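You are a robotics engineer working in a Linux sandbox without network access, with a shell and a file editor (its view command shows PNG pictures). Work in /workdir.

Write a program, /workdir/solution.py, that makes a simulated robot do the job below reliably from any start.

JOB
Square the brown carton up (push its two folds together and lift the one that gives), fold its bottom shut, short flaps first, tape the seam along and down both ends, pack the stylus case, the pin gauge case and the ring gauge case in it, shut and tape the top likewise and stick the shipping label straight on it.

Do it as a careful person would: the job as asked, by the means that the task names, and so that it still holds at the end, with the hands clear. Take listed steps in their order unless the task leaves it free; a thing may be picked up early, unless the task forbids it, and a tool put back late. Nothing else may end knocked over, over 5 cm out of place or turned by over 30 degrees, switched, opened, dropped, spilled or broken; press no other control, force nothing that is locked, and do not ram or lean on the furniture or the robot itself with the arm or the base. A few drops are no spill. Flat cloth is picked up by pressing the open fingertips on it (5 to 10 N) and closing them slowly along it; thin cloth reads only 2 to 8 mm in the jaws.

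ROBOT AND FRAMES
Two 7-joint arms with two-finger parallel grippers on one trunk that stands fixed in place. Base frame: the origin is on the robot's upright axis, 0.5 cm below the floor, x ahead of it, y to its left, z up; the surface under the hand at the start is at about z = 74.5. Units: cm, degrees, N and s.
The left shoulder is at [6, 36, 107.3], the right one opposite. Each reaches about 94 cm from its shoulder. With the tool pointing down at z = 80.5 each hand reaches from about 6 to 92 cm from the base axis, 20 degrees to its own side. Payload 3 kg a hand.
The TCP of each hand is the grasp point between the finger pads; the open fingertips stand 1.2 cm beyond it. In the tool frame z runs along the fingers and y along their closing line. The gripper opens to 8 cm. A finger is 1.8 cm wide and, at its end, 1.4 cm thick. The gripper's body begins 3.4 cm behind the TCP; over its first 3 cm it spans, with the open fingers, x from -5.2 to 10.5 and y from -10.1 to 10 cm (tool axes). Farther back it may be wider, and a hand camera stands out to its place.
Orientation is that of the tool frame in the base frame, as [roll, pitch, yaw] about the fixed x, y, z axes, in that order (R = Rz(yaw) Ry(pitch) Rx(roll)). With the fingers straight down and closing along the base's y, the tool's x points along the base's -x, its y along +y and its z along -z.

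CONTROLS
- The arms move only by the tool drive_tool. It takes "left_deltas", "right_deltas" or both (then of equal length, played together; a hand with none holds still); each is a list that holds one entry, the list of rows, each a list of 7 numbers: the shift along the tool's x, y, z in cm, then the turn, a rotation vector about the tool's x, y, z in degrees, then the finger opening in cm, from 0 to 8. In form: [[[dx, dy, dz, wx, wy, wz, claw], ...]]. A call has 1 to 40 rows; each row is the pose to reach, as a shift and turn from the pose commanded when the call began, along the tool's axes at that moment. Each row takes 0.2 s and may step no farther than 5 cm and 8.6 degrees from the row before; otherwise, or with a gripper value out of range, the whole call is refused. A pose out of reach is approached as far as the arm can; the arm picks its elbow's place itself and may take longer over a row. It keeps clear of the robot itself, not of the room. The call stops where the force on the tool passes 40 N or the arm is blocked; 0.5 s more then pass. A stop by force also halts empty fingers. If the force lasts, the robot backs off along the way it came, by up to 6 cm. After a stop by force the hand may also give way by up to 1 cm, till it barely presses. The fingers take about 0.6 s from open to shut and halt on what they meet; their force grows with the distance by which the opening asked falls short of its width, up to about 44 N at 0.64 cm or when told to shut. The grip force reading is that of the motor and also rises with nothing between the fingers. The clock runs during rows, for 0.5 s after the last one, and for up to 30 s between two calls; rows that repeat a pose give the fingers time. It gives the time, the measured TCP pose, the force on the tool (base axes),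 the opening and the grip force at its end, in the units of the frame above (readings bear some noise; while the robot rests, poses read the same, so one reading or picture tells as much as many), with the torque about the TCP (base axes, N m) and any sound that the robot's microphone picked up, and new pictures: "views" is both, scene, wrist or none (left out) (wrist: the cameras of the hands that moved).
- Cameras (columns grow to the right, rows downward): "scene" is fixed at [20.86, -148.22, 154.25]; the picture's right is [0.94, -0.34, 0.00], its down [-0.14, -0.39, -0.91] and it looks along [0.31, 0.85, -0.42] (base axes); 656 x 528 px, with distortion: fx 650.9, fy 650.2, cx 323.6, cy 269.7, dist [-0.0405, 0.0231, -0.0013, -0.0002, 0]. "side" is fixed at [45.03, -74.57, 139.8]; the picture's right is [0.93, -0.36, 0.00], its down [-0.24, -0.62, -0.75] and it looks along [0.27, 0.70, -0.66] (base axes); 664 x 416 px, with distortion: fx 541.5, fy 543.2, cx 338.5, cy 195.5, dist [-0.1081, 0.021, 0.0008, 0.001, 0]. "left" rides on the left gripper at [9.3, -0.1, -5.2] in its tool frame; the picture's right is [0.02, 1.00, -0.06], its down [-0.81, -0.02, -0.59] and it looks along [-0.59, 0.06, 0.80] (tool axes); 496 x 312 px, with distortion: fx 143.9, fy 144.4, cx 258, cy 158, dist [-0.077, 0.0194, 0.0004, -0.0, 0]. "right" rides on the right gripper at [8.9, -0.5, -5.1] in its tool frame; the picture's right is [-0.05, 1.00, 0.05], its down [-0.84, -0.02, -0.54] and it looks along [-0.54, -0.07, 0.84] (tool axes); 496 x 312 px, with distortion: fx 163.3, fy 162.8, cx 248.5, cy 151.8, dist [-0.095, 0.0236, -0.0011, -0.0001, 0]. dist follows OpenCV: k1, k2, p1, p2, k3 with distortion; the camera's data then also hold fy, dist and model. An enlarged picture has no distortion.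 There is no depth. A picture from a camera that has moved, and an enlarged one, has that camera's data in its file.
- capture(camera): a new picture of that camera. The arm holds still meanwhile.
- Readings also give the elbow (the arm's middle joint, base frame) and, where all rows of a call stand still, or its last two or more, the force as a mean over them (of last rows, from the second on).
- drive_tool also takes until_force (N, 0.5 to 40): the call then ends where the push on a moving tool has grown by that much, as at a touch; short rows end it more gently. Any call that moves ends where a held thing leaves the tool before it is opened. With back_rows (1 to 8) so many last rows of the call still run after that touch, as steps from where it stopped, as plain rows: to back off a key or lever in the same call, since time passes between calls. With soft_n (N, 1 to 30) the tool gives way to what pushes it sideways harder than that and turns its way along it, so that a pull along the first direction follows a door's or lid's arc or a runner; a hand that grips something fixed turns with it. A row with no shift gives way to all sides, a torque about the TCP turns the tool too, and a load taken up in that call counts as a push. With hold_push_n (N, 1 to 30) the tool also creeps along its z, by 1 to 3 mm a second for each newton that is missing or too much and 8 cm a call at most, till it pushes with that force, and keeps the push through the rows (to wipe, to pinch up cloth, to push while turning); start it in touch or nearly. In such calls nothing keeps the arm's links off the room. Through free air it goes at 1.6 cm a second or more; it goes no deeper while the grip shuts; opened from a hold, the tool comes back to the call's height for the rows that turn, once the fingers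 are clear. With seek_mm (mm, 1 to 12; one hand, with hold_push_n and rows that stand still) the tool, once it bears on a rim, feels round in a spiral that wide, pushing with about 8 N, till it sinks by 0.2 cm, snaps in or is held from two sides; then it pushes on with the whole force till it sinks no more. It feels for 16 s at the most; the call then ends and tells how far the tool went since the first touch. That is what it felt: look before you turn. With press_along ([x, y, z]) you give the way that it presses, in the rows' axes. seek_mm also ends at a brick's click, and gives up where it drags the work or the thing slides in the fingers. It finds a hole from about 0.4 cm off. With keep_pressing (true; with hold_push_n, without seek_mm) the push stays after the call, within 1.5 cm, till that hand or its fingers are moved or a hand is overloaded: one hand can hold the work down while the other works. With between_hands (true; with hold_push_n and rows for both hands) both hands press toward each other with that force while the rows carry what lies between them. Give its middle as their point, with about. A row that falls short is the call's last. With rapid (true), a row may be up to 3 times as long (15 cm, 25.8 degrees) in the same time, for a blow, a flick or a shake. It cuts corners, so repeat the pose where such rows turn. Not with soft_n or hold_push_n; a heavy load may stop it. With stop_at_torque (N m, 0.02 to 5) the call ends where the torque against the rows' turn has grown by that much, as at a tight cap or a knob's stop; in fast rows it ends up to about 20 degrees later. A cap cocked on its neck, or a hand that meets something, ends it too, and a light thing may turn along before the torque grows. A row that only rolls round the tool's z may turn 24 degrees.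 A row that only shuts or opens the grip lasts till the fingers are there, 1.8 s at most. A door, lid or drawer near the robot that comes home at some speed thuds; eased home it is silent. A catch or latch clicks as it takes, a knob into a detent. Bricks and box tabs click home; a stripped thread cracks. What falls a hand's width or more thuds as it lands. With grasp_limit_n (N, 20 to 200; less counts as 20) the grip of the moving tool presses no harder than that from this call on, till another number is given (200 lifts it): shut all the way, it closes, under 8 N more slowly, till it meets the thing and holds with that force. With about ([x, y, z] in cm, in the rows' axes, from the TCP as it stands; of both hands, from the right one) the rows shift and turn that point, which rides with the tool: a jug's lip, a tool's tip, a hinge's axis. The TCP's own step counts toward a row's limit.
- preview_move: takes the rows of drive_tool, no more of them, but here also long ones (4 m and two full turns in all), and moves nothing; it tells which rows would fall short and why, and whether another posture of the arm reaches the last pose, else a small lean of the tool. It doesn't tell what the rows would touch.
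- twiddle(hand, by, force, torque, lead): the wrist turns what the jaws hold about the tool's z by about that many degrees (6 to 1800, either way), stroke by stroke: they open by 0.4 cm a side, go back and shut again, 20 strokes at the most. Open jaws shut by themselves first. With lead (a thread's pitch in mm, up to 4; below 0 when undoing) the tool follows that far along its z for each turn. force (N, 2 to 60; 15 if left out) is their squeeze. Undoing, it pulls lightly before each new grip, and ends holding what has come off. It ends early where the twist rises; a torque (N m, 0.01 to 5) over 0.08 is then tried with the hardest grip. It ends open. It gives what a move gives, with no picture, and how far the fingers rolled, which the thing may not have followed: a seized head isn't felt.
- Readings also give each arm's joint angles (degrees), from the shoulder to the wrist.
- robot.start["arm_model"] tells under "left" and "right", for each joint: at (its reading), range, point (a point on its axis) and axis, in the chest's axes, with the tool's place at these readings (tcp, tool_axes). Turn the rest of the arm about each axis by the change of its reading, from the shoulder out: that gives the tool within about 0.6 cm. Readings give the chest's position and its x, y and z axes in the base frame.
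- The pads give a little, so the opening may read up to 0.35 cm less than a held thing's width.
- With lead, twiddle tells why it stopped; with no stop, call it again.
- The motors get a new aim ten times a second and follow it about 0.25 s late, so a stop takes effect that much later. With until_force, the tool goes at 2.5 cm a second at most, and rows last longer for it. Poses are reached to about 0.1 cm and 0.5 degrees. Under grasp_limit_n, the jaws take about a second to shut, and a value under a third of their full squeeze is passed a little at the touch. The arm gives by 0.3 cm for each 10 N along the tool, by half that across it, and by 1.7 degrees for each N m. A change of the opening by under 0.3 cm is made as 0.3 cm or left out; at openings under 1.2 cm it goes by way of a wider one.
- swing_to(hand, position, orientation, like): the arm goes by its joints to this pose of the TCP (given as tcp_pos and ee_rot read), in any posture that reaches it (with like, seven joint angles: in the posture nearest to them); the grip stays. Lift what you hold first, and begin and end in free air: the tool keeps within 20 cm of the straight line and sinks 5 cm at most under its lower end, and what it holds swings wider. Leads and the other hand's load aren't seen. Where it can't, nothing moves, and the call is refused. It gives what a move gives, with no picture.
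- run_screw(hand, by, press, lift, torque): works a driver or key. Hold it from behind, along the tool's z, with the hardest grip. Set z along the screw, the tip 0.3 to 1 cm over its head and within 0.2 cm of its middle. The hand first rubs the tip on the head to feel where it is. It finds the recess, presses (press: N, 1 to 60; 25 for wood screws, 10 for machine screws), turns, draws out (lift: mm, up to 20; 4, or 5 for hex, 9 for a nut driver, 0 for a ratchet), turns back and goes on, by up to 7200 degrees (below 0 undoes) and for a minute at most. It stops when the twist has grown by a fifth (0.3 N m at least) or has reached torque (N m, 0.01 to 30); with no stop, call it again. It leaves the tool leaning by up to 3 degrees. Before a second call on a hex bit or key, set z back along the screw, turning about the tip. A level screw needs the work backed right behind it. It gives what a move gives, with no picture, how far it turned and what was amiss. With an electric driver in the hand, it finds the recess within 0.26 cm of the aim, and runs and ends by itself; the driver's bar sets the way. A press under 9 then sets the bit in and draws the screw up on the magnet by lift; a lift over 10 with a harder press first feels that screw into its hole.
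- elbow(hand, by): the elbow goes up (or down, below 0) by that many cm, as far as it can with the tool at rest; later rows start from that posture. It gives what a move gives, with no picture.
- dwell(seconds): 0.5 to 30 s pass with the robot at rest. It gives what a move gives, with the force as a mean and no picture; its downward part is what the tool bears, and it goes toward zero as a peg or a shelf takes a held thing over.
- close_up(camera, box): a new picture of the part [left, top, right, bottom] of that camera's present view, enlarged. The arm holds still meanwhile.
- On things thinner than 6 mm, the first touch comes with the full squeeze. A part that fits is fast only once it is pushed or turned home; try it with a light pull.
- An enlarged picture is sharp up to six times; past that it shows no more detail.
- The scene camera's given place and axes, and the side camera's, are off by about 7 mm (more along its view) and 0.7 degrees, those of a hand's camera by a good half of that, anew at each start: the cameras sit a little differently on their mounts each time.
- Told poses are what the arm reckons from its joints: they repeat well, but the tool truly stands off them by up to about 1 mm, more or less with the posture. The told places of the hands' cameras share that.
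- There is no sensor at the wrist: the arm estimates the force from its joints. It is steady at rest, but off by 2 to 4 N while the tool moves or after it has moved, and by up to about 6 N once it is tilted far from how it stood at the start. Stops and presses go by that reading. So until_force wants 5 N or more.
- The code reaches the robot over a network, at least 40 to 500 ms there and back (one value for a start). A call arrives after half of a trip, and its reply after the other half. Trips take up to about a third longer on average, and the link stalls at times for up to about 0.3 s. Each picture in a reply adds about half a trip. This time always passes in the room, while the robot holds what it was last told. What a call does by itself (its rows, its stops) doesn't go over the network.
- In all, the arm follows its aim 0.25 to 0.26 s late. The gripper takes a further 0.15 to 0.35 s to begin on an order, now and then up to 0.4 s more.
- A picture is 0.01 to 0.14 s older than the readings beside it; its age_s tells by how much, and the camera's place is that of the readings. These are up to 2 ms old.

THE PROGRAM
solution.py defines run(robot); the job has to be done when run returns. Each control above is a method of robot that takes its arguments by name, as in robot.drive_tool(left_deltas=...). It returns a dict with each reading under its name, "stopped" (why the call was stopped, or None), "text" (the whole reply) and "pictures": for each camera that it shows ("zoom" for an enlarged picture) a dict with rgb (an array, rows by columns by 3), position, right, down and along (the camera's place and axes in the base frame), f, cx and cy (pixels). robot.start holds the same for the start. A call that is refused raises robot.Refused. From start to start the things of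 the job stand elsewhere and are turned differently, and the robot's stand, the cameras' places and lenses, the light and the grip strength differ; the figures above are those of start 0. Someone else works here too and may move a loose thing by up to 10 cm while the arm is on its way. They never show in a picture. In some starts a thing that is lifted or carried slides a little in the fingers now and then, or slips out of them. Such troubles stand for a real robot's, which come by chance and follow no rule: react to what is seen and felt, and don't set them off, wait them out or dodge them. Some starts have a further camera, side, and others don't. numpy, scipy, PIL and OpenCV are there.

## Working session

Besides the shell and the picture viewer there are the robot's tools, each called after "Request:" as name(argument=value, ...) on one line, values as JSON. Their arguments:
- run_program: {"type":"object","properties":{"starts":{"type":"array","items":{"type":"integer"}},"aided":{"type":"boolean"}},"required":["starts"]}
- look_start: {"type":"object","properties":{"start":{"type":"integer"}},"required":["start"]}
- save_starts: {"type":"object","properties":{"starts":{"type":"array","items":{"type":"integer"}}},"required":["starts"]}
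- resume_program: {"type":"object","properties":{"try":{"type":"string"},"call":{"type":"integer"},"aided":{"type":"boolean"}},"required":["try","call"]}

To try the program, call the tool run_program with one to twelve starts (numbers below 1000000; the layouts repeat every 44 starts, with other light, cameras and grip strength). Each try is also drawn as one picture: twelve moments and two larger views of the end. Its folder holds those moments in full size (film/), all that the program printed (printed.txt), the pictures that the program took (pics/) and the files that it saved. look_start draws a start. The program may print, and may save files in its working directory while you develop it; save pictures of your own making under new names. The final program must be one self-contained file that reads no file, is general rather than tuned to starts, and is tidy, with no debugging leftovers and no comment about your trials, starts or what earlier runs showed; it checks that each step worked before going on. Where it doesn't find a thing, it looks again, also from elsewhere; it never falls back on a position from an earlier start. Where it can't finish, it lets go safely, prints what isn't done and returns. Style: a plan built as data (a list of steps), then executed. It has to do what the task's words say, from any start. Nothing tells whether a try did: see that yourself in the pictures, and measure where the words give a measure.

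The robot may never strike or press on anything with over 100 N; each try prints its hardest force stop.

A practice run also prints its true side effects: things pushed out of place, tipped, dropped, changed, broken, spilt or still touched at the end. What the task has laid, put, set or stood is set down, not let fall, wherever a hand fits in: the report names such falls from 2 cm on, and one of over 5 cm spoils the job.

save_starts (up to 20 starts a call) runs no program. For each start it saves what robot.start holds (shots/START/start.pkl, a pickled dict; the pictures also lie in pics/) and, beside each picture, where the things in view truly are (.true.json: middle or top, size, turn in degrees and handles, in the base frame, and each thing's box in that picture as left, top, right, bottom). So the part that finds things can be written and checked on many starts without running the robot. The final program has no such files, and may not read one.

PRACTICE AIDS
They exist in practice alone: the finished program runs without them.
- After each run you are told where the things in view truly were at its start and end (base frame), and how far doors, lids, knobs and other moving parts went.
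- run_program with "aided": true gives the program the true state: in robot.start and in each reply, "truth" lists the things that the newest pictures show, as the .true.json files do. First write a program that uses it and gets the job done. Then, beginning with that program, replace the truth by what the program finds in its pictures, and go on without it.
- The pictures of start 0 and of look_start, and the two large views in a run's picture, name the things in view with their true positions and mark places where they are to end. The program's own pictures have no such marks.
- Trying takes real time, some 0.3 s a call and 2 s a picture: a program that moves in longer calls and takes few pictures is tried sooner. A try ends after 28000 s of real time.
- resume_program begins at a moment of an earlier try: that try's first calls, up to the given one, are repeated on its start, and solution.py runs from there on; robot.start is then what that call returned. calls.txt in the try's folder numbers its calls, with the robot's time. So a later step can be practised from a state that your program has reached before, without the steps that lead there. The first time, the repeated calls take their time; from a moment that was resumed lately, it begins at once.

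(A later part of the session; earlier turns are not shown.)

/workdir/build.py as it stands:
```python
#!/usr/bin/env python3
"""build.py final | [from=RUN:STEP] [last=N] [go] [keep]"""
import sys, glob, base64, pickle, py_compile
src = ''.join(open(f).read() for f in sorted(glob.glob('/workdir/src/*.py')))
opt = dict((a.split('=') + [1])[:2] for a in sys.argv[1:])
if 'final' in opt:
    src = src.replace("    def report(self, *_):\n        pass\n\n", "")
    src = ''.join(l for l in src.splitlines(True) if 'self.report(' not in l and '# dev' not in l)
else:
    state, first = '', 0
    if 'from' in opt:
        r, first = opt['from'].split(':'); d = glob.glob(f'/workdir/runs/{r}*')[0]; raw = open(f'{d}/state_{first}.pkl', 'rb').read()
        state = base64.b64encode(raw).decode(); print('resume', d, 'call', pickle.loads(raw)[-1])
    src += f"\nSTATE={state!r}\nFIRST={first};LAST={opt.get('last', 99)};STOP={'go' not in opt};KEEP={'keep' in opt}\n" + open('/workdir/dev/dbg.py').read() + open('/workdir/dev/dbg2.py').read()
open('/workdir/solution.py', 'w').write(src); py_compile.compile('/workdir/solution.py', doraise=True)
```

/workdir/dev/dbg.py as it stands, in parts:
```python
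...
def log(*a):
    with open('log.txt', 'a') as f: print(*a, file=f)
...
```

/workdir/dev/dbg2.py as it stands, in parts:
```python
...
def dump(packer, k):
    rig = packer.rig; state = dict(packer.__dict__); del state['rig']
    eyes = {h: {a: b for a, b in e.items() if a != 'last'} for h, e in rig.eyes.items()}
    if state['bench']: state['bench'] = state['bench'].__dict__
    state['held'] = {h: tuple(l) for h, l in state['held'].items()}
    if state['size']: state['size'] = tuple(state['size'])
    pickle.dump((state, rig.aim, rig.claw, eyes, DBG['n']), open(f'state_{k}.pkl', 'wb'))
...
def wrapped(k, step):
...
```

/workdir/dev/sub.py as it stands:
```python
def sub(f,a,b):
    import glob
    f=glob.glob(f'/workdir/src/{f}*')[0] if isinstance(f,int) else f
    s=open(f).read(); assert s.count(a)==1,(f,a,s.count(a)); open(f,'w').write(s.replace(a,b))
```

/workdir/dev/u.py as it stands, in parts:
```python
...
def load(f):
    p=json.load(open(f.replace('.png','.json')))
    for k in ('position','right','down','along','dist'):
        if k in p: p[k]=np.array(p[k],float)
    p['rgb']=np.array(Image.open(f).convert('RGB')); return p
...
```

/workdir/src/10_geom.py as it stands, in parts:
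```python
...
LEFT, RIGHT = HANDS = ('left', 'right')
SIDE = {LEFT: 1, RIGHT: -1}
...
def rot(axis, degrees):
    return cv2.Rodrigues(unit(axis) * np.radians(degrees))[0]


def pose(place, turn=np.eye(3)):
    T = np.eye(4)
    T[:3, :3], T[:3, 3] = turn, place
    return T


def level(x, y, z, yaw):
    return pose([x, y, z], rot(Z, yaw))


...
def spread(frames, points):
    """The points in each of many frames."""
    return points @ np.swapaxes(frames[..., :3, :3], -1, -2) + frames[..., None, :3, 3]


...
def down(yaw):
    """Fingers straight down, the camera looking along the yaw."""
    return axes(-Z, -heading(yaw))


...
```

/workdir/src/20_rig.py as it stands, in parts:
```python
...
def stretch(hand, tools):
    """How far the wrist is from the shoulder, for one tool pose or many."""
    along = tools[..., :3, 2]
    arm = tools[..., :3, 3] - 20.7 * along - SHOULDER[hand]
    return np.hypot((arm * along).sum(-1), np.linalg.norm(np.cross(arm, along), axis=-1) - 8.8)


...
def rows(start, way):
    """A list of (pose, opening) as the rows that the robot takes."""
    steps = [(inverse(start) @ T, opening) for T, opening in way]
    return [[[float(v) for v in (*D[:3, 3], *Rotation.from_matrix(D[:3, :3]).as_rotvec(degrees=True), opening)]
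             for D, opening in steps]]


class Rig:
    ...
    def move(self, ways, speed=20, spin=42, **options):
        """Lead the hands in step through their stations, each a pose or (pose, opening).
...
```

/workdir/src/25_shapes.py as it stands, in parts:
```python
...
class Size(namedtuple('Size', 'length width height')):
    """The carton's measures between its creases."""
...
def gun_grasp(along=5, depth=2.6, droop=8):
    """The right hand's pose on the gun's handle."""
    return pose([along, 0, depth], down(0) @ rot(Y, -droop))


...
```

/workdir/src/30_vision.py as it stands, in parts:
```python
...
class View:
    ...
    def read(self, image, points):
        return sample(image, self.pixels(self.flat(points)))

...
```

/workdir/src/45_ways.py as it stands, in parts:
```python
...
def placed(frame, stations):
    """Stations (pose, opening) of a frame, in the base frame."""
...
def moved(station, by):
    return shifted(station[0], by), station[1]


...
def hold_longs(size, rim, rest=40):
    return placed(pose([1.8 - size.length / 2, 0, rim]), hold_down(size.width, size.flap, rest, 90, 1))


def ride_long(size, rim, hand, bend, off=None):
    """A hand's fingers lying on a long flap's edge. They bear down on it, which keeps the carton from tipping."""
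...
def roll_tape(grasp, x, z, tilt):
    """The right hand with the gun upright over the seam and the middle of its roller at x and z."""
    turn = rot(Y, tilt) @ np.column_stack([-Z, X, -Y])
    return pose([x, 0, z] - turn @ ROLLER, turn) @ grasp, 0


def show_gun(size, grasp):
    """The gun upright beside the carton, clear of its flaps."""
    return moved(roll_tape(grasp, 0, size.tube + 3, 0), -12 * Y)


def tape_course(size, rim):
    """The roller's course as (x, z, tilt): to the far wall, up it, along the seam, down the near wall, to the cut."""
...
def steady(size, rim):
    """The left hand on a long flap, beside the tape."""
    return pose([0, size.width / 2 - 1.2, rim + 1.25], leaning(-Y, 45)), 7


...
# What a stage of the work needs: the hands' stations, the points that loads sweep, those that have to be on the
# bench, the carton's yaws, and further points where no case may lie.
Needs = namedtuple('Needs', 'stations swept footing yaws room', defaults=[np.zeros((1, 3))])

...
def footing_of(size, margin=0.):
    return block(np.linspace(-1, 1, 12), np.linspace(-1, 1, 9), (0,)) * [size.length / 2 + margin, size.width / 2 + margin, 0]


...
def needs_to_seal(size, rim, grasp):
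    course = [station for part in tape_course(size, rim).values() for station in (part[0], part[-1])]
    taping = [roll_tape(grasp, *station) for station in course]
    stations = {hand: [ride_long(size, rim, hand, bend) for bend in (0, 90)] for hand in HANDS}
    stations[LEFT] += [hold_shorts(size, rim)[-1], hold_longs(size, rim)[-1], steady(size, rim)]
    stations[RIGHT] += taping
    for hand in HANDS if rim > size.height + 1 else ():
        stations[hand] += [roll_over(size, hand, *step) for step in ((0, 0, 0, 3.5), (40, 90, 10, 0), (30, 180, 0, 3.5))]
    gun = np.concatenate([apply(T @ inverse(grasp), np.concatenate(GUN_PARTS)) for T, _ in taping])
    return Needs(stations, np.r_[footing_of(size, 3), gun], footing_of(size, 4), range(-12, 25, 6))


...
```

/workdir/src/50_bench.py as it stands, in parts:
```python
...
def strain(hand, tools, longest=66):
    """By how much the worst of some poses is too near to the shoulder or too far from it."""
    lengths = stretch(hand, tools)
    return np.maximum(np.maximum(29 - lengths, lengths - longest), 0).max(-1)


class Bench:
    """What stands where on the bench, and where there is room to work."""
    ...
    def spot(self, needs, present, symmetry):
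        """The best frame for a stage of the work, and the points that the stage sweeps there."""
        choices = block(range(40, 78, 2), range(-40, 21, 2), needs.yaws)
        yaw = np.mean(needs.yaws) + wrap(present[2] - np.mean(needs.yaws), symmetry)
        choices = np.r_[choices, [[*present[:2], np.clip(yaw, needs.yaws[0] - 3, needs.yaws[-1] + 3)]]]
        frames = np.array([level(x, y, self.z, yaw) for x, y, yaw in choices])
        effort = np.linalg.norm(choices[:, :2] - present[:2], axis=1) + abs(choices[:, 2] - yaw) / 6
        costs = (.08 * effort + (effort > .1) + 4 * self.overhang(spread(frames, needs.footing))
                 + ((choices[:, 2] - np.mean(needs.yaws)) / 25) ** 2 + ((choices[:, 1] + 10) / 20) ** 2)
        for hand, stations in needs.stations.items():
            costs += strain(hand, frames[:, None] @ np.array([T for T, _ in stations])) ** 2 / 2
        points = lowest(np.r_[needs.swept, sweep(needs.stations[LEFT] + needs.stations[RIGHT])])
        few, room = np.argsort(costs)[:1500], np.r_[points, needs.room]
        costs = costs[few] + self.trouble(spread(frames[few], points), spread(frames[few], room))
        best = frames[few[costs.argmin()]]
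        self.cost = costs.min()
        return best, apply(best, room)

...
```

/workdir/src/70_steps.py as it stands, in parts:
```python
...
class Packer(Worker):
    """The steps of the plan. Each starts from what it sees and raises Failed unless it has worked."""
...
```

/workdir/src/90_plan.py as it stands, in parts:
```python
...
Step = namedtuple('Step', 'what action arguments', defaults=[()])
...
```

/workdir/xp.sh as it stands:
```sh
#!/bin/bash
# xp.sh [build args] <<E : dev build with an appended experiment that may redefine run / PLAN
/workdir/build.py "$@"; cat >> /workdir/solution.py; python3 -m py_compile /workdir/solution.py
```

View /workdir/runs/094_start2/film.png

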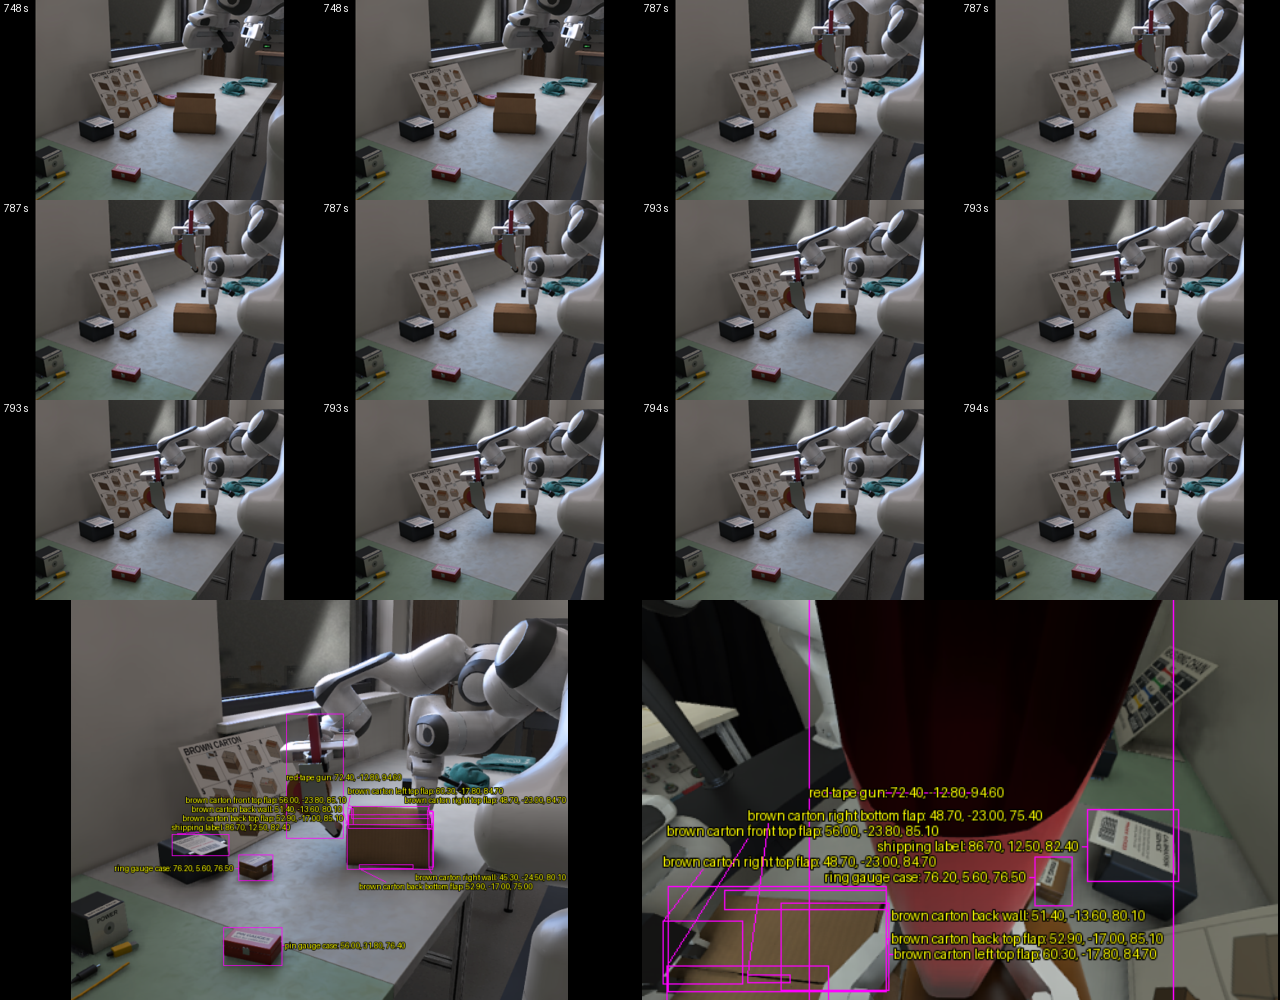

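```bash
cd /workdir && python3 - <<'E'
exec(open('dev/sub.py').read())
sub(45,'''# bench, the carton's yaws, and further points where no case may lie.
Needs = namedtuple('Needs', 'stations swept footing yaws room', defaults=[np.zeros((1, 3))])''','''# bench, the carton's yaws, further points where no case may lie, and where the left hand stands while the right
# arm reaches past it.
Needs = namedtuple('Needs', 'stations swept footing yaws room holder', defaults=[np.zeros((0, 3))] * 2)''')
sub(45,"footing_of(size, 4), range(-12, 25, 6))","footing_of(size, 4), range(-12, 25, 6),\n                 holder=hold_longs(size, rim)[-1][0][None, :3, 3])")
sub(50,'''                 + ((choices[:, 2] - np.mean(needs.yaws)) / 25) ** 2 + ((choices[:, 1] + 10) / 20) ** 2)
''','''                 + ((choices[:, 2] - np.mean(needs.yaws)) / 25) ** 2 + ((choices[:, 1] + 10) / 20) ** 2
                 + (np.minimum(spread(frames, needs.holder)[..., 1] + 14, 0) ** 2).sum(1))
''')
sub(50,"np.maximum(29 - lengths","np.maximum(27 - lengths")
E
./build.py
```

```text
(no output)
```

Request:
run_program(starts=[2,1,7,23], aided=true)

```text
start 2: the program ran to its end; ended at 182 s after 83 calls; force stops 0; side effects: parcel front bottom is still touched; picture: runs/096_start2/film.png
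truly, at the start (base frame, cm): brown carton middle [64.6, -13.0, 75.0], turned -87.0 degrees; stylus case middle [64.8, 15.0, 76.2], turned -15.0 degrees; brown carton inside top [60.2, -13.2, 82.4], turned -87.0 degrees; pin gauge case middle [62.2, 3.1, 76.4], turned -134.0 degrees; ring gauge case middle [76.2, 5.6, 76.5], turned -95.0 degrees; shipping label middle [86.7, 12.5, 82.4], turned -100.0 degrees; brown carton back bottom flap middle [56.6, -27.9, 75.9], turned to 0.0 degrees (shut 90.0, open 0.0); brown carton right bottom flap middle [57.2, -30.5, 75.3], turned to -0.0 degrees (shut 90.0, open 0.0); brown carton back wall middle [65.3, -27.4, 75.9], turned to 178.0 degrees (shut 90.0, open 0.0); brown carton right wall middle [65.5, -30.1, 75.3], turned to 2.0 degrees (shut 90.0, open 0.0); brown carton front bottom flap middle [55.9, -13.5, 75.0], turned to 0.0 degrees (shut 90.0, open 0.0); brown carton left bottom flap middle [56.1, -10.8, 75.7], turned to 0.0 degrees (shut 90.0, open 0.0); brown carton back top flap middle [74.0, -27.0, 75.9], turned to 0.0 degrees (shut 90.0, open 0.0); brown carton right top flap middle [73.8, -29.6, 75.3], turned to -0.0 degrees (shut 90.0, open 0.0); brown carton left wall middle [64.5, -10.4, 75.7], turned to 2.0 degrees (shut 90.0, open 0.0); brown carton front top flap middle [73.3, -12.6, 75.0], turned to 0.0 degrees (shut 90.0, open 0.0)
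truly, at the end (base frame, cm): brown carton middle [35.9, 1.6, 87.8], turned -71.0 degrees; stylus case middle [64.8, 15.0, 76.2], turned -15.0 degrees; brown carton inside top [43.1, 4.1, 91.9], turned -71.0 degrees; pin gauge case middle [62.2, 3.1, 76.4], turned -134.0 degrees; ring gauge case middle [76.2, 5.6, 76.5], turned -95.0 degrees; shipping label middle [86.7, 12.5, 82.4], turned -100.0 degrees; brown carton front bottom flap middle [36.1, 1.7, 96.5], turned to -1.6 degrees (shut 90.0, open 0.0); brown carton right bottom flap middle [45.6, -2.6, 93.8], turned to 62.6 degrees (shut 90.0, open 0.0); brown carton left bottom flap middle [40.9, 10.1, 93.8], turned to 62.3 degrees (shut 90.0, open 0.0); brown carton back bottom flap middle [50.5, 5.9, 95.9], turned to -0.3 degrees (shut 90.0, open 0.0); brown carton right wall middle [46.3, -5.8, 87.5], turned to 86.9 degrees (shut 90.0, open 0.0); brown carton left wall middle [39.8, 13.2, 87.5], turned to 86.9 degrees (shut 90.0, open 0.0); brown carton back wall middle [50.1, 5.7, 87.2], turned to 93.1 degrees (shut 90.0, open 0.0); brown carton front top flap middle [35.6, 1.5, 79.0], turned to 0.4 degrees (shut 90.0, open 0.0); brown carton right top flap middle [46.0, -5.9, 79.2], turned to -0.0 degrees (shut 90.0, open 0.0); brown carton left top flap middle [39.5, 13.1, 79.2], turned to 0.0 degrees (shut 90.0, open 0.0)
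truly, parts that move: brown carton back bottom flap turns from 90 (shut) to 0 (open) degrees: 0 at the start, -0.3 to 0.6 on the way, -0.3 at the end; brown carton right bottom flap turns from 90 (shut) to 0 (open) degrees: -0 at the start, -4 to 107.7 on the way, 62.6 at the end; brown carton back wall turns from 90 (shut) to 0 (open) degrees: 178 at the start, 45.3 to 178 on the way, 93.1 at the end; brown carton right wall turns from 90 (shut) to 0 (open) degrees: 2 at the start, 2 to 134.7 on the way, 86.9 at the end; brown carton front bottom flap turns from 90 (shut) to 0 (open) degrees: 0 at the start, -1.6 to 0.4 on the way, -1.6 at the end; brown carton left bottom flap turns from 90 (shut) to 0 (open) degrees: 0 at the start, 0 to 107 on the way, 62.3 at the end; brown carton back top flap turns from 90 (shut) to 0 (open) degrees: 0 at the start, 0 to 0.7 on the way, 0.5 at the end; brown carton right top flap turns from 90 (shut) to 0 (open) degrees: -0 at the start, -0 to -0 on the way, -0 at the end

start 1: the program ran to its end; ended at 198 s after 93 calls; force stops 0; side effects: none; picture: runs/096_start1/film.png
truly, at the start (base frame, cm): stylus case middle [55.9, 24.4, 75.4], turned 127.0 degrees; brown carton inside top [61.3, 3.8, 80.9], turned -160.0 degrees; pin gauge case middle [79.9, 12.8, 75.6], turned 36.0 degrees; ring gauge case middle [67.4, 29.4, 75.7], turned -129.0 degrees; shipping label middle [76.0, 38.6, 81.5], turned -48.0 degrees; brown carton left top flap middle [68.2, -5.7, 74.8], turned to 0.0 degrees (shut 90.0, open 0.0); brown carton front top flap middle [65.3, -7.2, 74.2], turned to 0.0 degrees (shut 90.0, open 0.0); brown carton back top flap middle [53.1, -11.7, 75.0], turned to 0.0 degrees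 (shut 90.0, open 0.0); label feeder middle [77.9, 40.3, 77.8], turned -48.0 degrees; brown carton left wall middle [65.6, 1.3, 74.8], turned to 2.0 degrees (shut 90.0, open 0.0); brown carton right top flap middle [50.0, -12.4, 74.4], turned to -0.0 degrees (shut 90.0, open 0.0); brown carton back wall middle [50.4, -4.3, 75.0], turned to 178.0 degrees (shut 90.0, open 0.0); red tape gun middle [75.2, -26.1, 76.9], turned 39.0 degrees; brown carton right wall middle [47.4, -5.4, 74.4], turned to 2.0 degrees (shut 90.0, open 0.0); yellow lead plug middle [48.3, 62.8, 74.7], turned 134.0 degrees; brown carton left bottom flap middle [63.0, 8.3, 74.8], turned to 0.0 degrees (shut 90.0, open 0.0)
truly, at the end (base frame, cm): stylus case middle [55.9, 24.4, 75.4], turned 127.0 degrees; brown carton inside top [47.8, 4.1, 80.9], turned -87.0 degrees; pin gauge case middle [79.9, 12.8, 75.6], turned 36.0 degrees; ring gauge case middle [67.4, 29.4, 75.7], turned -129.0 degrees; shipping label middle [76.0, 38.6, 81.5], turned -48.0 degrees; brown carton left bottom flap middle [44.0, 7.1, 74.8], turned to 0.0 degrees (shut 90.0, open 0.0); brown carton right bottom flap middle [45.1, -12.2, 74.4], turned to -0.0 degrees (shut 90.0, open 0.0); brown carton back bottom flap middle [44.5, -9.1, 75.0], turned to 0.0 degrees (shut 90.0, open 0.0)
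truly, parts that move: brown carton left top flap turns from 90 (shut) to 0 (open) degrees: 0 at the start, 0 to 0 on the way, 0 at the end; brown carton front top flap turns from 90 (shut) to 0 (open) degrees: 0 at the start, 0 to 0 on the way, 0 at the end; brown carton back top flap turns from 90 (shut) to 0 (open) degrees: 0 at the start, 0 to 0 on the way, 0 at the end; brown carton left wall turns from 90 (shut) to 0 (open) degrees: 2 at the start, 2 to 2 on the way, 2 at the end; brown carton right top flap turns from 90 (shut) to 0 (open) degrees: -0 at the start, -0 to -0 on the way, -0 at the end; brown carton back wall turns from 90 (shut) to 0 (open) degrees: 178 at the start, 178 to 178 on the way, 178 at the end; brown carton right wall turns from 90 (shut) to 0 (open) degrees: 2 at the start, 2 to 2 on the way, 2 at the end; brown carton left bottom flap turns from 90 (shut) to 0 (open) degrees: 0 at the start, 0 to 0 on the way, 0 at the end

start 7: the program ran to its end; ended at 224 s after 113 calls; force stops 0; side effects: parcel back bottom is still touched; picture: runs/096_start7/film.png
truly, at the start (base frame, cm): brown carton middle [70.2, -19.6, 74.0], turned -48.0 degrees; stylus case middle [63.0, -5.4, 75.1], turned -153.0 degrees; brown carton inside top [67.2, -22.2, 81.8], turned -48.0 degrees; pin gauge case middle [75.6, 0.6, 75.3], turned -36.0 degrees; ring gauge case middle [54.8, 11.6, 75.4], turned -3.0 degrees; shipping label middle [79.0, 15.7, 81.3], turned -68.0 degrees; brown carton left bottom flap middle [62.9, -23.6, 74.6], turned to 0.0 degrees (shut 90.0, open 0.0); brown carton front bottom flap middle [63.8, -25.2, 74.0], turned to 0.0 degrees (shut 90.0, open 0.0); brown carton back bottom flap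 middle [73.9, -36.6, 74.9], turned to 0.0 degrees (shut 90.0, open 0.0); brown carton right bottom flap middle [75.4, -37.7, 74.2], turned to -0.0 degrees (shut 90.0, open 0.0); label feeder middle [81.5, 16.7, 77.5], turned -68.0 degrees; brown carton left wall middle [69.0, -18.2, 74.6], turned to 2.0 degrees (shut 90.0, open 0.0); brown carton back wall middle [80.3, -31.0, 74.9], turned to 178.0 degrees (shut 90.0, open 0.0); brown carton left top flap middle [75.0, -12.9, 74.6], turned to 0.0 degrees (shut 90.0, open 0.0); yellow lead plug middle [68.5, 37.5, 74.5], turned 163.0 degrees; brown carton front top flap middle [76.5, -13.9, 74.0], turned to 0.0 degrees (shut 90.0, open 0.0)
truly, at the end (base frame, cm): brown carton middle [36.2, -6.4, 86.1], turned -44.0 degrees; stylus case middle [63.0, -5.4, 75.1], turned -153.0 degrees; brown carton inside top [41.6, -0.9, 90.2], turned -44.0 degrees; pin gauge case middle [75.6, 0.6, 75.3], turned -36.0 degrees; ring gauge case middle [38.1, 52.0, 75.4], turned -3.0 degrees; shipping label middle [79.0, 15.7, 81.3], turned -68.0 degrees; brown carton back bottom flap middle [47.6, 4.2, 94.8], turned to -0.9 degrees (shut 90.0, open 0.0); brown carton right bottom flap middle [46.3, -5.3, 92.2], turned to 62.7 degrees (shut 90.0, open 0.0); brown carton back wall middle [47.6, 4.2, 86.4], turned to 93.0 degrees (shut 90.0, open 0.0); brown carton left bottom flap middle [37.3, 3.0, 92.3], turned to 61.4 degrees (shut 90.0, open 0.0); brown carton front bottom flap middle [36.1, -6.6, 94.6], turned to -0.3 degrees (shut 90.0, open 0.0); brown carton left wall middle [35.0, 5.6, 86.3], turned to 87.0 degrees (shut 90.0, open 0.0); brown carton right wall middle [48.8, -7.8, 86.2], turned to 87.0 degrees (shut 90.0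, open 0.0); brown carton back top flap middle [47.6, 4.3, 77.9], turned to 0.5 degrees (shut 90.0, open 0.0); brown carton left top flap middle [35.1, 5.7, 78.2], turned to 0.0 degrees (shut 90.0, open 0.0); brown carton right top flap middle [48.8, -7.7, 78.1], turned to -0.0 degrees (shut 90.0, open 0.0)
truly, parts that move: brown carton left bottom flap turns from 90 (shut) to 0 (open) degrees: 0 at the start, 0 to 106 on the way, 61.4 at the end; brown carton front bottom flap turns from 90 (shut) to 0 (open) degrees: 0 at the start, -0.3 to 0.8 on the way, -0.3 at the end; brown carton back bottom flap turns from 90 (shut) to 0 (open) degrees: 0 at the start, -0.9 to 0.9 on the way, -0.9 at the end; brown carton right bottom flap turns from 90 (shut) to 0 (open) degrees: -0 at the start, -3.5 to 108 on the way, 62.7 at the end; brown carton left wall turns from 90 (shut) to 0 (open) degrees: 2 at the start, 2 to 134.5 on the way, 87 at the end; brown carton back wall turns from 90 (shut) to 0 (open) degrees: 178 at the start, 45.5 to 178 on the way, 93 at the end; brown carton left top flap turns from 90 (shut) to 0 (open) degrees: 0 at the start, 0 to 0 on the way, 0 at the end; brown carton front top flap turns from 90 (shut) to 0 (open) degrees: 0 at the start, 0 to 0.1 on the way, 0 at the end

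start 23: the program ran to its end; ended at 304 s after 142 calls; force stops 0; side effects: parcel front bottom is still touched; picture: runs/096_start23/film.png
truly, at the start (base frame, cm): stylus case middle [70.0, -4.7, 75.6], turned -153.0 degrees; brown carton inside top [59.4, -21.0, 81.3], turned -130.0 degrees; pin gauge case middle [55.8, 17.5, 75.8], turned 160.0 degrees; ring gauge case middle [59.0, 4.0, 75.9], turned -70.0 degrees; shipping label middle [82.3, 19.3, 81.8], turned -59.0 degrees; brown carton back bottom flap middle [47.8, -28.6, 75.3], turned to 0.0 degrees (shut 90.0, open 0.0); brown carton right bottom flap middle [45.8, -31.7, 74.7], turned to -0.0 degrees (shut 90.0, open 0.0); brown carton back wall middle [54.2, -33.9, 75.3], turned to 178.0 degrees (shut 90.0, open 0.0); brown carton right wall middle [51.8, -36.7, 74.7], turned to 2.0 degrees (shut 90.0, open 0.0); brown carton front bottom flap middle [56.3, -18.4, 74.5], turned to 0.0 degrees (shut 90.0, open 0.0); brown carton right top flap middle [57.9, -41.8, 74.7], turned to -0.0 degrees (shut 90.0, open 0.0); brown carton back top flap middle [60.5, -39.2, 75.3], turned to 0.0 degrees (shut 90.0, open 0.0); brown carton left bottom flap middle [59.0, -15.8, 75.1], turned to 0.0 degrees (shut 90.0, open 0.0); brown carton left wall middle [65.0, -20.9, 75.1], turned to 2.0 degrees (shut 90.0, open 0.0); brown carton front top flap middle [69.0, -29.0, 74.5], turned to 0.0 degrees (shut 90.0, open 0.0); brown carton left top flap middle [71.1, -25.9, 75.1], turned to 0.0 degrees (shut 90.0, open 0.0)
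truly, at the end (base frame, cm): brown carton middle [36.9, 2.5, 86.3], turned -70.0 degrees; stylus case middle [70.0, -4.7, 75.6], turned -153.0 degrees; brown carton inside top [43.4, 4.8, 90.4], turned -70.0 degrees; pin gauge case middle [35.8, 56.0, 75.8], turned -170.0 degrees; ring gauge case middle [59.0, 4.0, 75.9], turned -70.0 degrees; shipping label middle [82.3, 19.3, 81.8], turned -59.0 degrees; brown carton front bottom flap middle [37.0, 2.5, 94.5], turned to -1.1 degrees (shut 90.0, open 0.0); brown carton right bottom flap middle [46.3, -2.5, 92.2], turned to 62.2 degrees (shut 90.0, open 0.0); brown carton left bottom flap middle [40.9, 11.4, 92.1], turned to 62.8 degrees (shut 90.0, open 0.0); brown carton back bottom flap middle [50.2, 6.4, 94.2], turned to -1.0 degrees (shut 90.0, open 0.0); brown carton right wall middle [47.0, -5.5, 86.1], turned to 86.3 degrees (shut 90.0, open 0.0); brown carton left wall middle [39.9, 14.2, 86.1], turned to 86.3 degrees (shut 90.0, open 0.0); brown carton back wall middle [50.0, 6.3, 85.9], turned to 93.7 degrees (shut 90.0, open 0.0); brown carton front top flap middle [36.7, 2.4, 78.0], turned to 0.4 degrees (shut 90.0, open 0.0); brown carton right top flap middle [46.8, -5.5, 78.2], turned to -0.0 degrees (shut 90.0, open 0.0); brown carton left top flap middle [39.7, 14.2, 78.2], turned to 0.0 degrees (shut 90.0, open 0.0)
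truly, parts that move: brown carton back bottom flap turns from 90 (shut) to 0 (open) degrees: 0 at the start, -1 to 0.1 on the way, -1 at the end; brown carton right bottom flap turns from 90 (shut) to 0 (open) degrees: -0 at the start, -4.4 to 107.4 on the way, 62.2 at the end; brown carton back wall turns from 90 (shut) to 0 (open) degrees: 178 at the start, 45 to 178 on the way, 93.7 at the end; brown carton right wall turns from 90 (shut) to 0 (open) degrees: 2 at the start, 2 to 135 on the way, 86.3 at the end; brown carton front bottom flap turns from 90 (shut) to 0 (open) degrees: 0 at the start, -1.1 to 0.2 on the way, -1.1 at the end; brown carton right top flap turns from 90 (shut) to 0 (open) degrees: -0 at the start, -0 to -0 on the way, -0 at the end; brown carton back top flap turns from 90 (shut) to 0 (open) degrees: 0 at the start, 0 to 0.2 on the way, 0.2 at the end; brown carton left bottom flap turns from 90 (shut) to 0 (open) degrees: 0 at the start, 0 to 108.5 on the way, 62.8 at the end
```

```bash
cd /workdir; cat > sm.sh <<'E'
#!/bin/bash
# sm.sh RUN [n] : per start the last step and the n lines before each failure
for D in $(ls -d /workdir/runs/$1* | sort -V); do echo "### $(basename $D): $(grep '^==' $D/log.txt | tail -1)"; grep -B${2:-3} '^!!' $D/log.txt | cut -c1-${3:-230}; done
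E
chmod +x sm.sh; ./sm.sh 096
```

```text
### 096_start1: == 2 square the carton up (call 32)
#88 t=191.6 l:[52 -1.9 80.1] e=0.10 F=[0 2 0] g=8.0 lw=2 rw=2 
#89 t=195.4 l:[ 38.1 26.1 114 ] e=0.17 F=[-0 1 1] g=0.0 r:[ 38 -30.1 114 ] e=0.14 F=[ 2 -2 3] g=0.0  
   carton 0.89 51.93 -2.21 -87.23 74.08 32.95 22.57 13.13 
!! Failed('no room could be made for the carton') ['square_up:1460', 'settle:1372']
### 096_start2: == 5 fold the long bottom flaps (call 77)
#79 t=172.7 r:[ 46.6 -28.4 98.9] e=0.17 F=[-2 2 0] g=4.0 lb=63 lw=87 rb=63 rw=87 
#80 t=174.6 r:[ 46.6 -28.4 98.9] e=0.17 F=[-2 2 0] g=0.3 lb=63 lw=87 rb=63 rw=87 @53.3,-25.1,91.6,-71 
#81 t=180.8 r:[36.4 0.9 99.4] e=4.68 F=[-1 2 0] g=0.3 lb=62 lw=87 rb=63 rw=87 @43,4.2,91.9,-71 right hand out of reach, approached as far as the arm can: row 27 (row 27: the arm would meet the other arm; short by 0.8 cm and 0.0 de
!! OutOfReach('a pose is out of reach') ['fold_longs:1545', 'settle:1369', 'lead:1402', 'move:206']
### 096_start7: == 5 fold the long bottom flaps (call 81)
#109 t=212.0 r:[ 63 -30.4 97.5] e=0.14 F=[-1 -1 2] g=0.3 lb=62 lw=87 rb=63 rw=87 @55.4,-32.4,90.1,-74 
#110 t=223.9 r:[47.3 4.4 97.9] e=0.87 F=[ 0 -2 1] g=0.3 lb=61 lw=87 rb=63 rw=87 @41.6,-0.9,90.2,-44 right hand out of reach, approached as far as the arm can: row 40 (row 40: the arm would meet the other arm; short by 0.7 cm and 5
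#111 t=223.9 r:[47.3 4.4 97.9] e=15.97 F=[ 0 -2 1] g=0.3 lb=61 lw=87 rb=63 rw=87 right hand out of reach, approached as far as the arm can: row 40 (row 40: the arm would meet the other arm; short by 0.7 cm and 5.0 degrees)
!! Failed('drive_tool was refused: row 1 steps farther than a row can; nothing moved') ['fold_longs:1545', 'settle:1369', 'lead:1402', 'move:206']
### 096_start23: == 5 fold the long bottom flaps (call 122)
#138 t=295.1 r:[ 46.9 -28.6 96.9] e=0.06 F=[ 1 -1 0] g=4.0 lb=63 lw=86 rb=62 rw=86 
#139 t=296.7 r:[ 46.9 -28.6 96.9] e=0.06 F=[ 1 -1 0] g=0.3 lb=63 lw=87 rb=62 rw=87 @53,-25.3,90.2,-70 
#140 t=303.6 r:[37.4 1.6 97.2] e=7.61 F=[ 0 -1 -1] g=0.3 lb=63 lw=86 rb=62 rw=86 @43.4,4.8,90.4,-70 right hand out of reach, approached as far as the arm can: row 26 (row 26: the arm would meet the other arm; short by 1.2 cm and 0
!! OutOfReach('a pose is out of reach') ['fold_longs:1545', 'settle:1369', 'lead:1402', 'move:206']
```

```bash
cd /workdir && for s in 1 2 7 23; do echo "# $s"; grep -E "spot|^==" runs/096_start$s/log.txt | tr '\n' ';' | sed 's/  */ /g' | cut -c1-700; echo; done; grep -E "   carton " runs/096_start1/log.txt | cut -c1-50 | tr '\n' ';'; ls -l --time-style=full-iso runs/096_start23 | awk '{print $7,$9}' | sort | sed -n '2p;$p'; ls -ld --time-style=full-iso runs/095* | awk '{print $7}'
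```

```text
# 1
== 0 measure the flat carton (call 0);== 1 survey the bench (call 18);== 2 square the carton up (call 32); spot 3.72 52.00 -2.00 -80.00 ; spot 2.71 52.00 -2.00 -80.00 ; spot 2.60 52.00 -2.00 -80.00 ; spot 2.55 52.00 -2.00 -80.00 ; spot 2.52 52.00 -2.00 -80.00 ; spot 2.49 52.00 -2.00 -80.00 ; spot 2.46 52.00 -2.00 -80.00 ; spot 2.44 52.00 -2.00 -80.00 ;

# 2
== 0 measure the flat carton (call 0);== 1 survey the bench (call 18);== 2 square the carton up (call 28); spot 3.95 54.00 -30.00 -68.00 ; spot 2.65 54.00 -30.00 -68.00 ;== 3 stand it bottom up (call 58);== 4 fold the short bottom flaps (call 68); spot 1.32 53.49 -25.38 -74.62 ;== 5 fold the long bottom flaps (call 77); spot 6.53 40.00 12.00 174.00 ;

# 7
== 0 measure the flat carton (call 0);== 1 survey the bench (call 18);== 2 square the carton up (call 34); spot 5.12 56.00 -36.00 -80.00 ; spot 1.81 56.13 -36.23 -78.33 ;== 3 stand it bottom up (call 62);== 4 fold the short bottom flaps (call 72); spot 1.78 55.27 -32.30 -77.63 ;== 5 fold the long bottom flaps (call 81); spot 10.85 52.00 12.00 186.00 ; spot 6.85 52.00 12.00 186.00 ;

# 23
== 0 measure the flat carton (call 0);== 1 survey the bench (call 18);== 2 square the carton up (call 30); spot 3.49 54.00 -28.00 -68.00 ; spot 2.85 54.00 -28.00 -68.00 ; spot 2.66 54.00 -28.00 -68.00 ; spot 2.55 54.00 -28.00 -68.00 ; spot 2.51 54.00 -28.00 -68.00 ; spot 2.50 54.00 -28.00 -68.00 ; spot 2.47 54.00 -28.00 -68.00 ; spot 2.42 54.00 -28.00 -68.00 ;== 3 stand it bottom up (call 103);== 4 fold the short bottom flaps (call 113); spot 1.40 53.53 -25.59 -73.68 ;== 5 fold the long bottom flaps (call 122); spot 12.71 46.00 18.00 192.00 ; spot 8.71 46.00 18.00 192.00 ;

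   carton 0.87 56.55 -2.02 -159.73 74.08 32.95 22.;   carton 0.83 56.55 -2.09 -159.55 74.08 32.95 22.;   carton 0.86 51.04 -2.18 -105.22 74.08 32.95 22.;   carton 0.86 51.59 -2.29 -99.60 74.08 32.95 22.5;   carton 0.81 51.82 -2.20 -96.89 74.08 32.95 22.5;   carton 0.84 51.79 -2.28 -94.56 74.08 32.95 22.5;   carton 0.86 51.89 -2.25 -92.77 74.08 32.95 22.5;   carton 0.85 51.92 -2.25 -90.18 74.08 32.95 22.5;   carton 0.86 51.89 -2.27 -88.80 74.08 32.95 22.5;   carton 0.89 51.93 -2.21 -87.23 74.08 32.95 22.5;00:00:00.000000000 calls.txt
07:02:18.010083967 film
06:52:46.210059849
```

```bash
cd /workdir && cat >> dev/off.py <<'E'
def state(run,k):
    d=glob.glob(f'/workdir/runs/{run}*')[0]; st=pickle.load(open(f'{d}/state_{k}.pkl','rb'))[0]
    p=Packer.__new__(Packer); p.__dict__.update(st); p.size=Size(*p.size)
    b=Bench.__new__(Bench); b.__dict__=p.bench; p.bench=b
    return p
E
python3 - <<'E'
exec(open('dev/off.py').read())
p=state('096_start2',5); n=needs_to_seal(p.size,p.rim,gun_grasp())
for yaw in (0,12,24):
    print('yaw',yaw,'  x=',list(range(44,66,4)),' Rmin/Rmax/Lmax')
    for y in range(-16,9,4):
        row=[]
        for x in range(44,66,4):
            F=level(x,y,p.bench.z,yaw); s={h:stretch(h,F@np.array([T for T,_ in n.stations[h]])) for h in HANDS}
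            row.append(f'{s[RIGHT].min():.0f}/{s[RIGHT].max():.0f}/{s[LEFT].max():.0f}')
        print(f'{y:4d}',' '.join(row))
print(s[RIGHT].round())
E
```

```text
yaw 0   x= [44, 48, 52, 56, 60, 64]  Rmin/Rmax/Lmax
 -16 1/49/63 5/53/66 9/57/70 13/61/74 17/65/77 21/69/81
 -12 5/50/61 7/53/65 10/57/69 14/61/72 18/65/76 21/69/80
  -8 9/50/60 10/54/64 13/58/67 16/62/71 19/66/75 23/70/79
  -4 13/51/59 14/55/63 16/58/66 18/62/70 21/66/74 24/70/78
   0 17/52/58 18/56/62 19/59/66 21/63/70 24/67/74 27/71/78
   4 21/53/57 21/57/61 23/61/65 25/64/69 27/68/73 29/72/77
   8 24/55/57 25/58/61 26/62/65 28/66/69 30/69/73 32/73/77
yaw 12   x= [44, 48, 52, 56, 60, 64]  Rmin/Rmax/Lmax
 -16 9/53/56 12/57/60 15/61/63 19/65/67 22/69/71 26/73/75
 -12 6/54/55 10/58/58 14/62/62 18/66/66 22/70/70 25/73/74
  -8 6/54/53 10/58/57 14/62/61 18/66/65 21/70/69 25/74/73
  -4 8/55/52 11/59/56 15/63/60 18/67/64 22/71/68 26/75/72
   0 11/56/52 14/60/56 17/64/60 20/68/64 23/72/68 27/75/71
   4 15/58/51 17/61/55 19/65/59 22/69/63 25/73/67 29/77/71
   8 18/59/51 20/63/55 22/67/59 25/70/63 28/74/67 31/78/71
yaw 24   x= [44, 48, 52, 56, 60, 64]  Rmin/Rmax/Lmax
 -16 17/57/55 20/61/57 23/65/59 27/69/61 30/73/64 34/77/68
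 -12 15/58/51 18/61/53 22/65/56 25/69/59 29/73/63 33/77/67
  -8 13/58/48 16/62/51 20/66/54 24/70/58 28/74/62 32/78/66
  -4 12/59/46 16/63/50 20/67/54 24/71/58 27/75/61 31/79/65
   0 12/61/45 16/64/49 20/68/53 24/72/57 28/76/61 31/80/65
   4 14/62/45 17/66/49 21/70/53 25/73/57 28/77/61 32/81/65
   8 16/64/45 19/68/49 23/71/53 26/75/57 30/78/61 33/82/65
[63. 62. 82. 82. 78. 72. 53. 38. 34. 33. 35. 41. 37. 38. 41. 60. 47.]
```

```bash
cd /workdir && cat dev/prev.py | head -30
```

```text
exec(open('/workdir/dev/off.py').read())
import re,collections
out=pickle.load(open(sorted(glob.glob('/workdir/runs/*/prev.pkl'))[-1],'rb'))
tab=collections.OrderedDict()
for name,h,x,y,yaw,Ts,text in out:
    m=re.findall(r'short by ([\d.]+) cm and ([\d.]+) deg',text)
    j=''.join(sorted(set(re.findall(r'joint (\d) at',text))))
    s=strain(h,np.array(Ts))
    c='.' if not m else f"{j or '?'}:{max(float(a)+float(b)/4 for a,b in m):.0f}"
    if 'REFUSED' in text: c='R'
    tab.setdefault((name,h[0],yaw),[]).append(f"{c+('*' if s>2 else ''):7s}")
print('cols x=46,56,66 * y=-30,-12,6')
for k,v in tab.items():
    if any(c.strip() not in('.','.*') for c in v): print(f'{k[0]:6s}{k[1]} {k[2]:4d}',''.join(v))
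```

```bash
cd /workdir && ./xp.sh from=096_start2:2 <<'E'
def x(self):
    import re
    rig, size, out = self.rig, Size(20, 14.4, 9.6), {}
    park = {h: (pose([25, 62*SIDE[h], 120], down(0)), 0) for h in HANDS}
    def pv(hand, way):
        try: text = rig.robot.preview_move(**{hand + '_deltas': rows(rig.aim[hand], way)})['text']
        except Exception as e: return repr(e)
        return text
    rig.move(park)
    grid = list(product((-12, 0, 12, 24), range(-16, 13, 4), range(44, 65, 4)))
    rig.move({RIGHT: [(pose([45,-30,120], down(0)),0), placed(level(52,-4,74.5,6), show_gun(size, gun_grasp()))]})
    log(rig.reading['right_joint angles'])
    for yaw, y, x in grid:
        for k, rim in enumerate((9.8, 17)):
            way = [roll_tape(gun_grasp(), *s) for part in tape_course(size, rim).values() for s in part]
            out['R', k, yaw, y, x] = pv(RIGHT, placed(level(x, y, 74.5, yaw), way))
    rig.move({RIGHT: [(pose([45,-30,120], down(0)),0), park[RIGHT]]})
    rig.move({LEFT: (pose([38,22,114], rot(Z, -35) @ rot(Y, -16) @ down(0)),0)})
    for yaw, y, x in grid:
        for k, rim in enumerate((9.8, 17)):
            way = [moved(ride_long(size, rim, LEFT, 0), 6*Z)] + [ride_long(size, rim, LEFT, b) for b in (0, 30, 60, 90)] + [steady(size, rim), hold_longs(size, rim)[-1]]
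            out['L', k, yaw, y, x] = pv(LEFT, placed(level(x, y, 74.5, yaw), way))
    pickle.dump(out, open('prev.pkl', 'wb'))
PLAN=[wrapped(2, Step('x', x))]
E
```

```text
resume /workdir/runs/096_start23 call 30
```

Request:
resume_program(try="096_start2", call=28)

```text
start 2: the program ran to its end; ended at 263 s after 772 calls; force stops 0; side effects: none; picture: runs/097_start2/film.png
truly, at the start (base frame, cm): brown carton middle [64.6, -13.0, 75.0], turned -87.0 degrees; stylus case middle [64.8, 15.0, 76.2], turned -15.0 degrees; brown carton inside top [60.2, -13.2, 82.4], turned -87.0 degrees; pin gauge case middle [62.2, 3.1, 76.4], turned -134.0 degrees; ring gauge case middle [76.2, 5.6, 76.5], turned -95.0 degrees; shipping label middle [86.7, 12.5, 82.4], turned -100.0 degrees; brown carton back bottom flap middle [56.6, -27.9, 75.9], turned to 0.0 degrees (shut 90.0, open 0.0); brown carton right bottom flap middle [57.2, -30.5, 75.3], turned to -0.0 degrees (shut 90.0, open 0.0); brown carton back wall middle [65.3, -27.4, 75.9], turned to 178.0 degrees (shut 90.0, open 0.0); brown carton right wall middle [65.5, -30.1, 75.3], turned to 2.0 degrees (shut 90.0, open 0.0); brown carton front bottom flap middle [55.9, -13.5, 75.0], turned to 0.0 degrees (shut 90.0, open 0.0); brown carton left bottom flap middle [56.1, -10.8, 75.7], turned to 0.0 degrees (shut 90.0, open 0.0); brown carton back top flap middle [74.0, -27.0, 75.9], turned to 0.0 degrees (shut 90.0, open 0.0); brown carton right top flap middle [73.8, -29.6, 75.3], turned to -0.0 degrees (shut 90.0, open 0.0); brown carton left wall middle [64.5, -10.4, 75.7], turned to 2.0 degrees (shut 90.0, open 0.0); brown carton front top flap middle [73.3, -12.6, 75.0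], turned to 0.0 degrees (shut 90.0, open 0.0)
truly, at the end (base frame, cm): brown carton middle [64.6, -13.0, 75.0], turned -87.0 degrees; stylus case middle [64.8, 15.0, 76.2], turned -15.0 degrees; brown carton inside top [60.2, -13.2, 82.4], turned -87.0 degrees; pin gauge case middle [62.2, 3.1, 76.4], turned -134.0 degrees; ring gauge case middle [76.2, 5.6, 76.5], turned -95.0 degrees; shipping label middle [86.7, 12.5, 82.4], turned -100.0 degrees
truly, parts that move: brown carton back bottom flap turns from 90 (shut) to 0 (open) degrees: 0 at the start, 0 to 0 on the way, 0 at the end; brown carton right bottom flap turns from 90 (shut) to 0 (open) degrees: -0 at the start, -0 to -0 on the way, -0 at the end; brown carton back wall turns from 90 (shut) to 0 (open) degrees: 178 at the start, 178 to 178 on the way, 178 at the end; brown carton right wall turns from 90 (shut) to 0 (open) degrees: 2 at the start, 2 to 2 on the way, 2 at the end; brown carton front bottom flap turns from 90 (shut) to 0 (open) degrees: 0 at the start, 0 to 0 on the way, 0 at the end; brown carton left bottom flap turns from 90 (shut) to 0 (open) degrees: 0 at the start, 0 to 0 on the way, 0 at the end; brown carton back top flap turns from 90 (shut) to 0 (open) degrees: 0 at the start, 0 to 0 on the way, 0 at the end; brown carton right top flap turns from 90 (shut) to 0 (open) degrees: -0 at the start, -0 to -0 on the way, -0 at the end
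```

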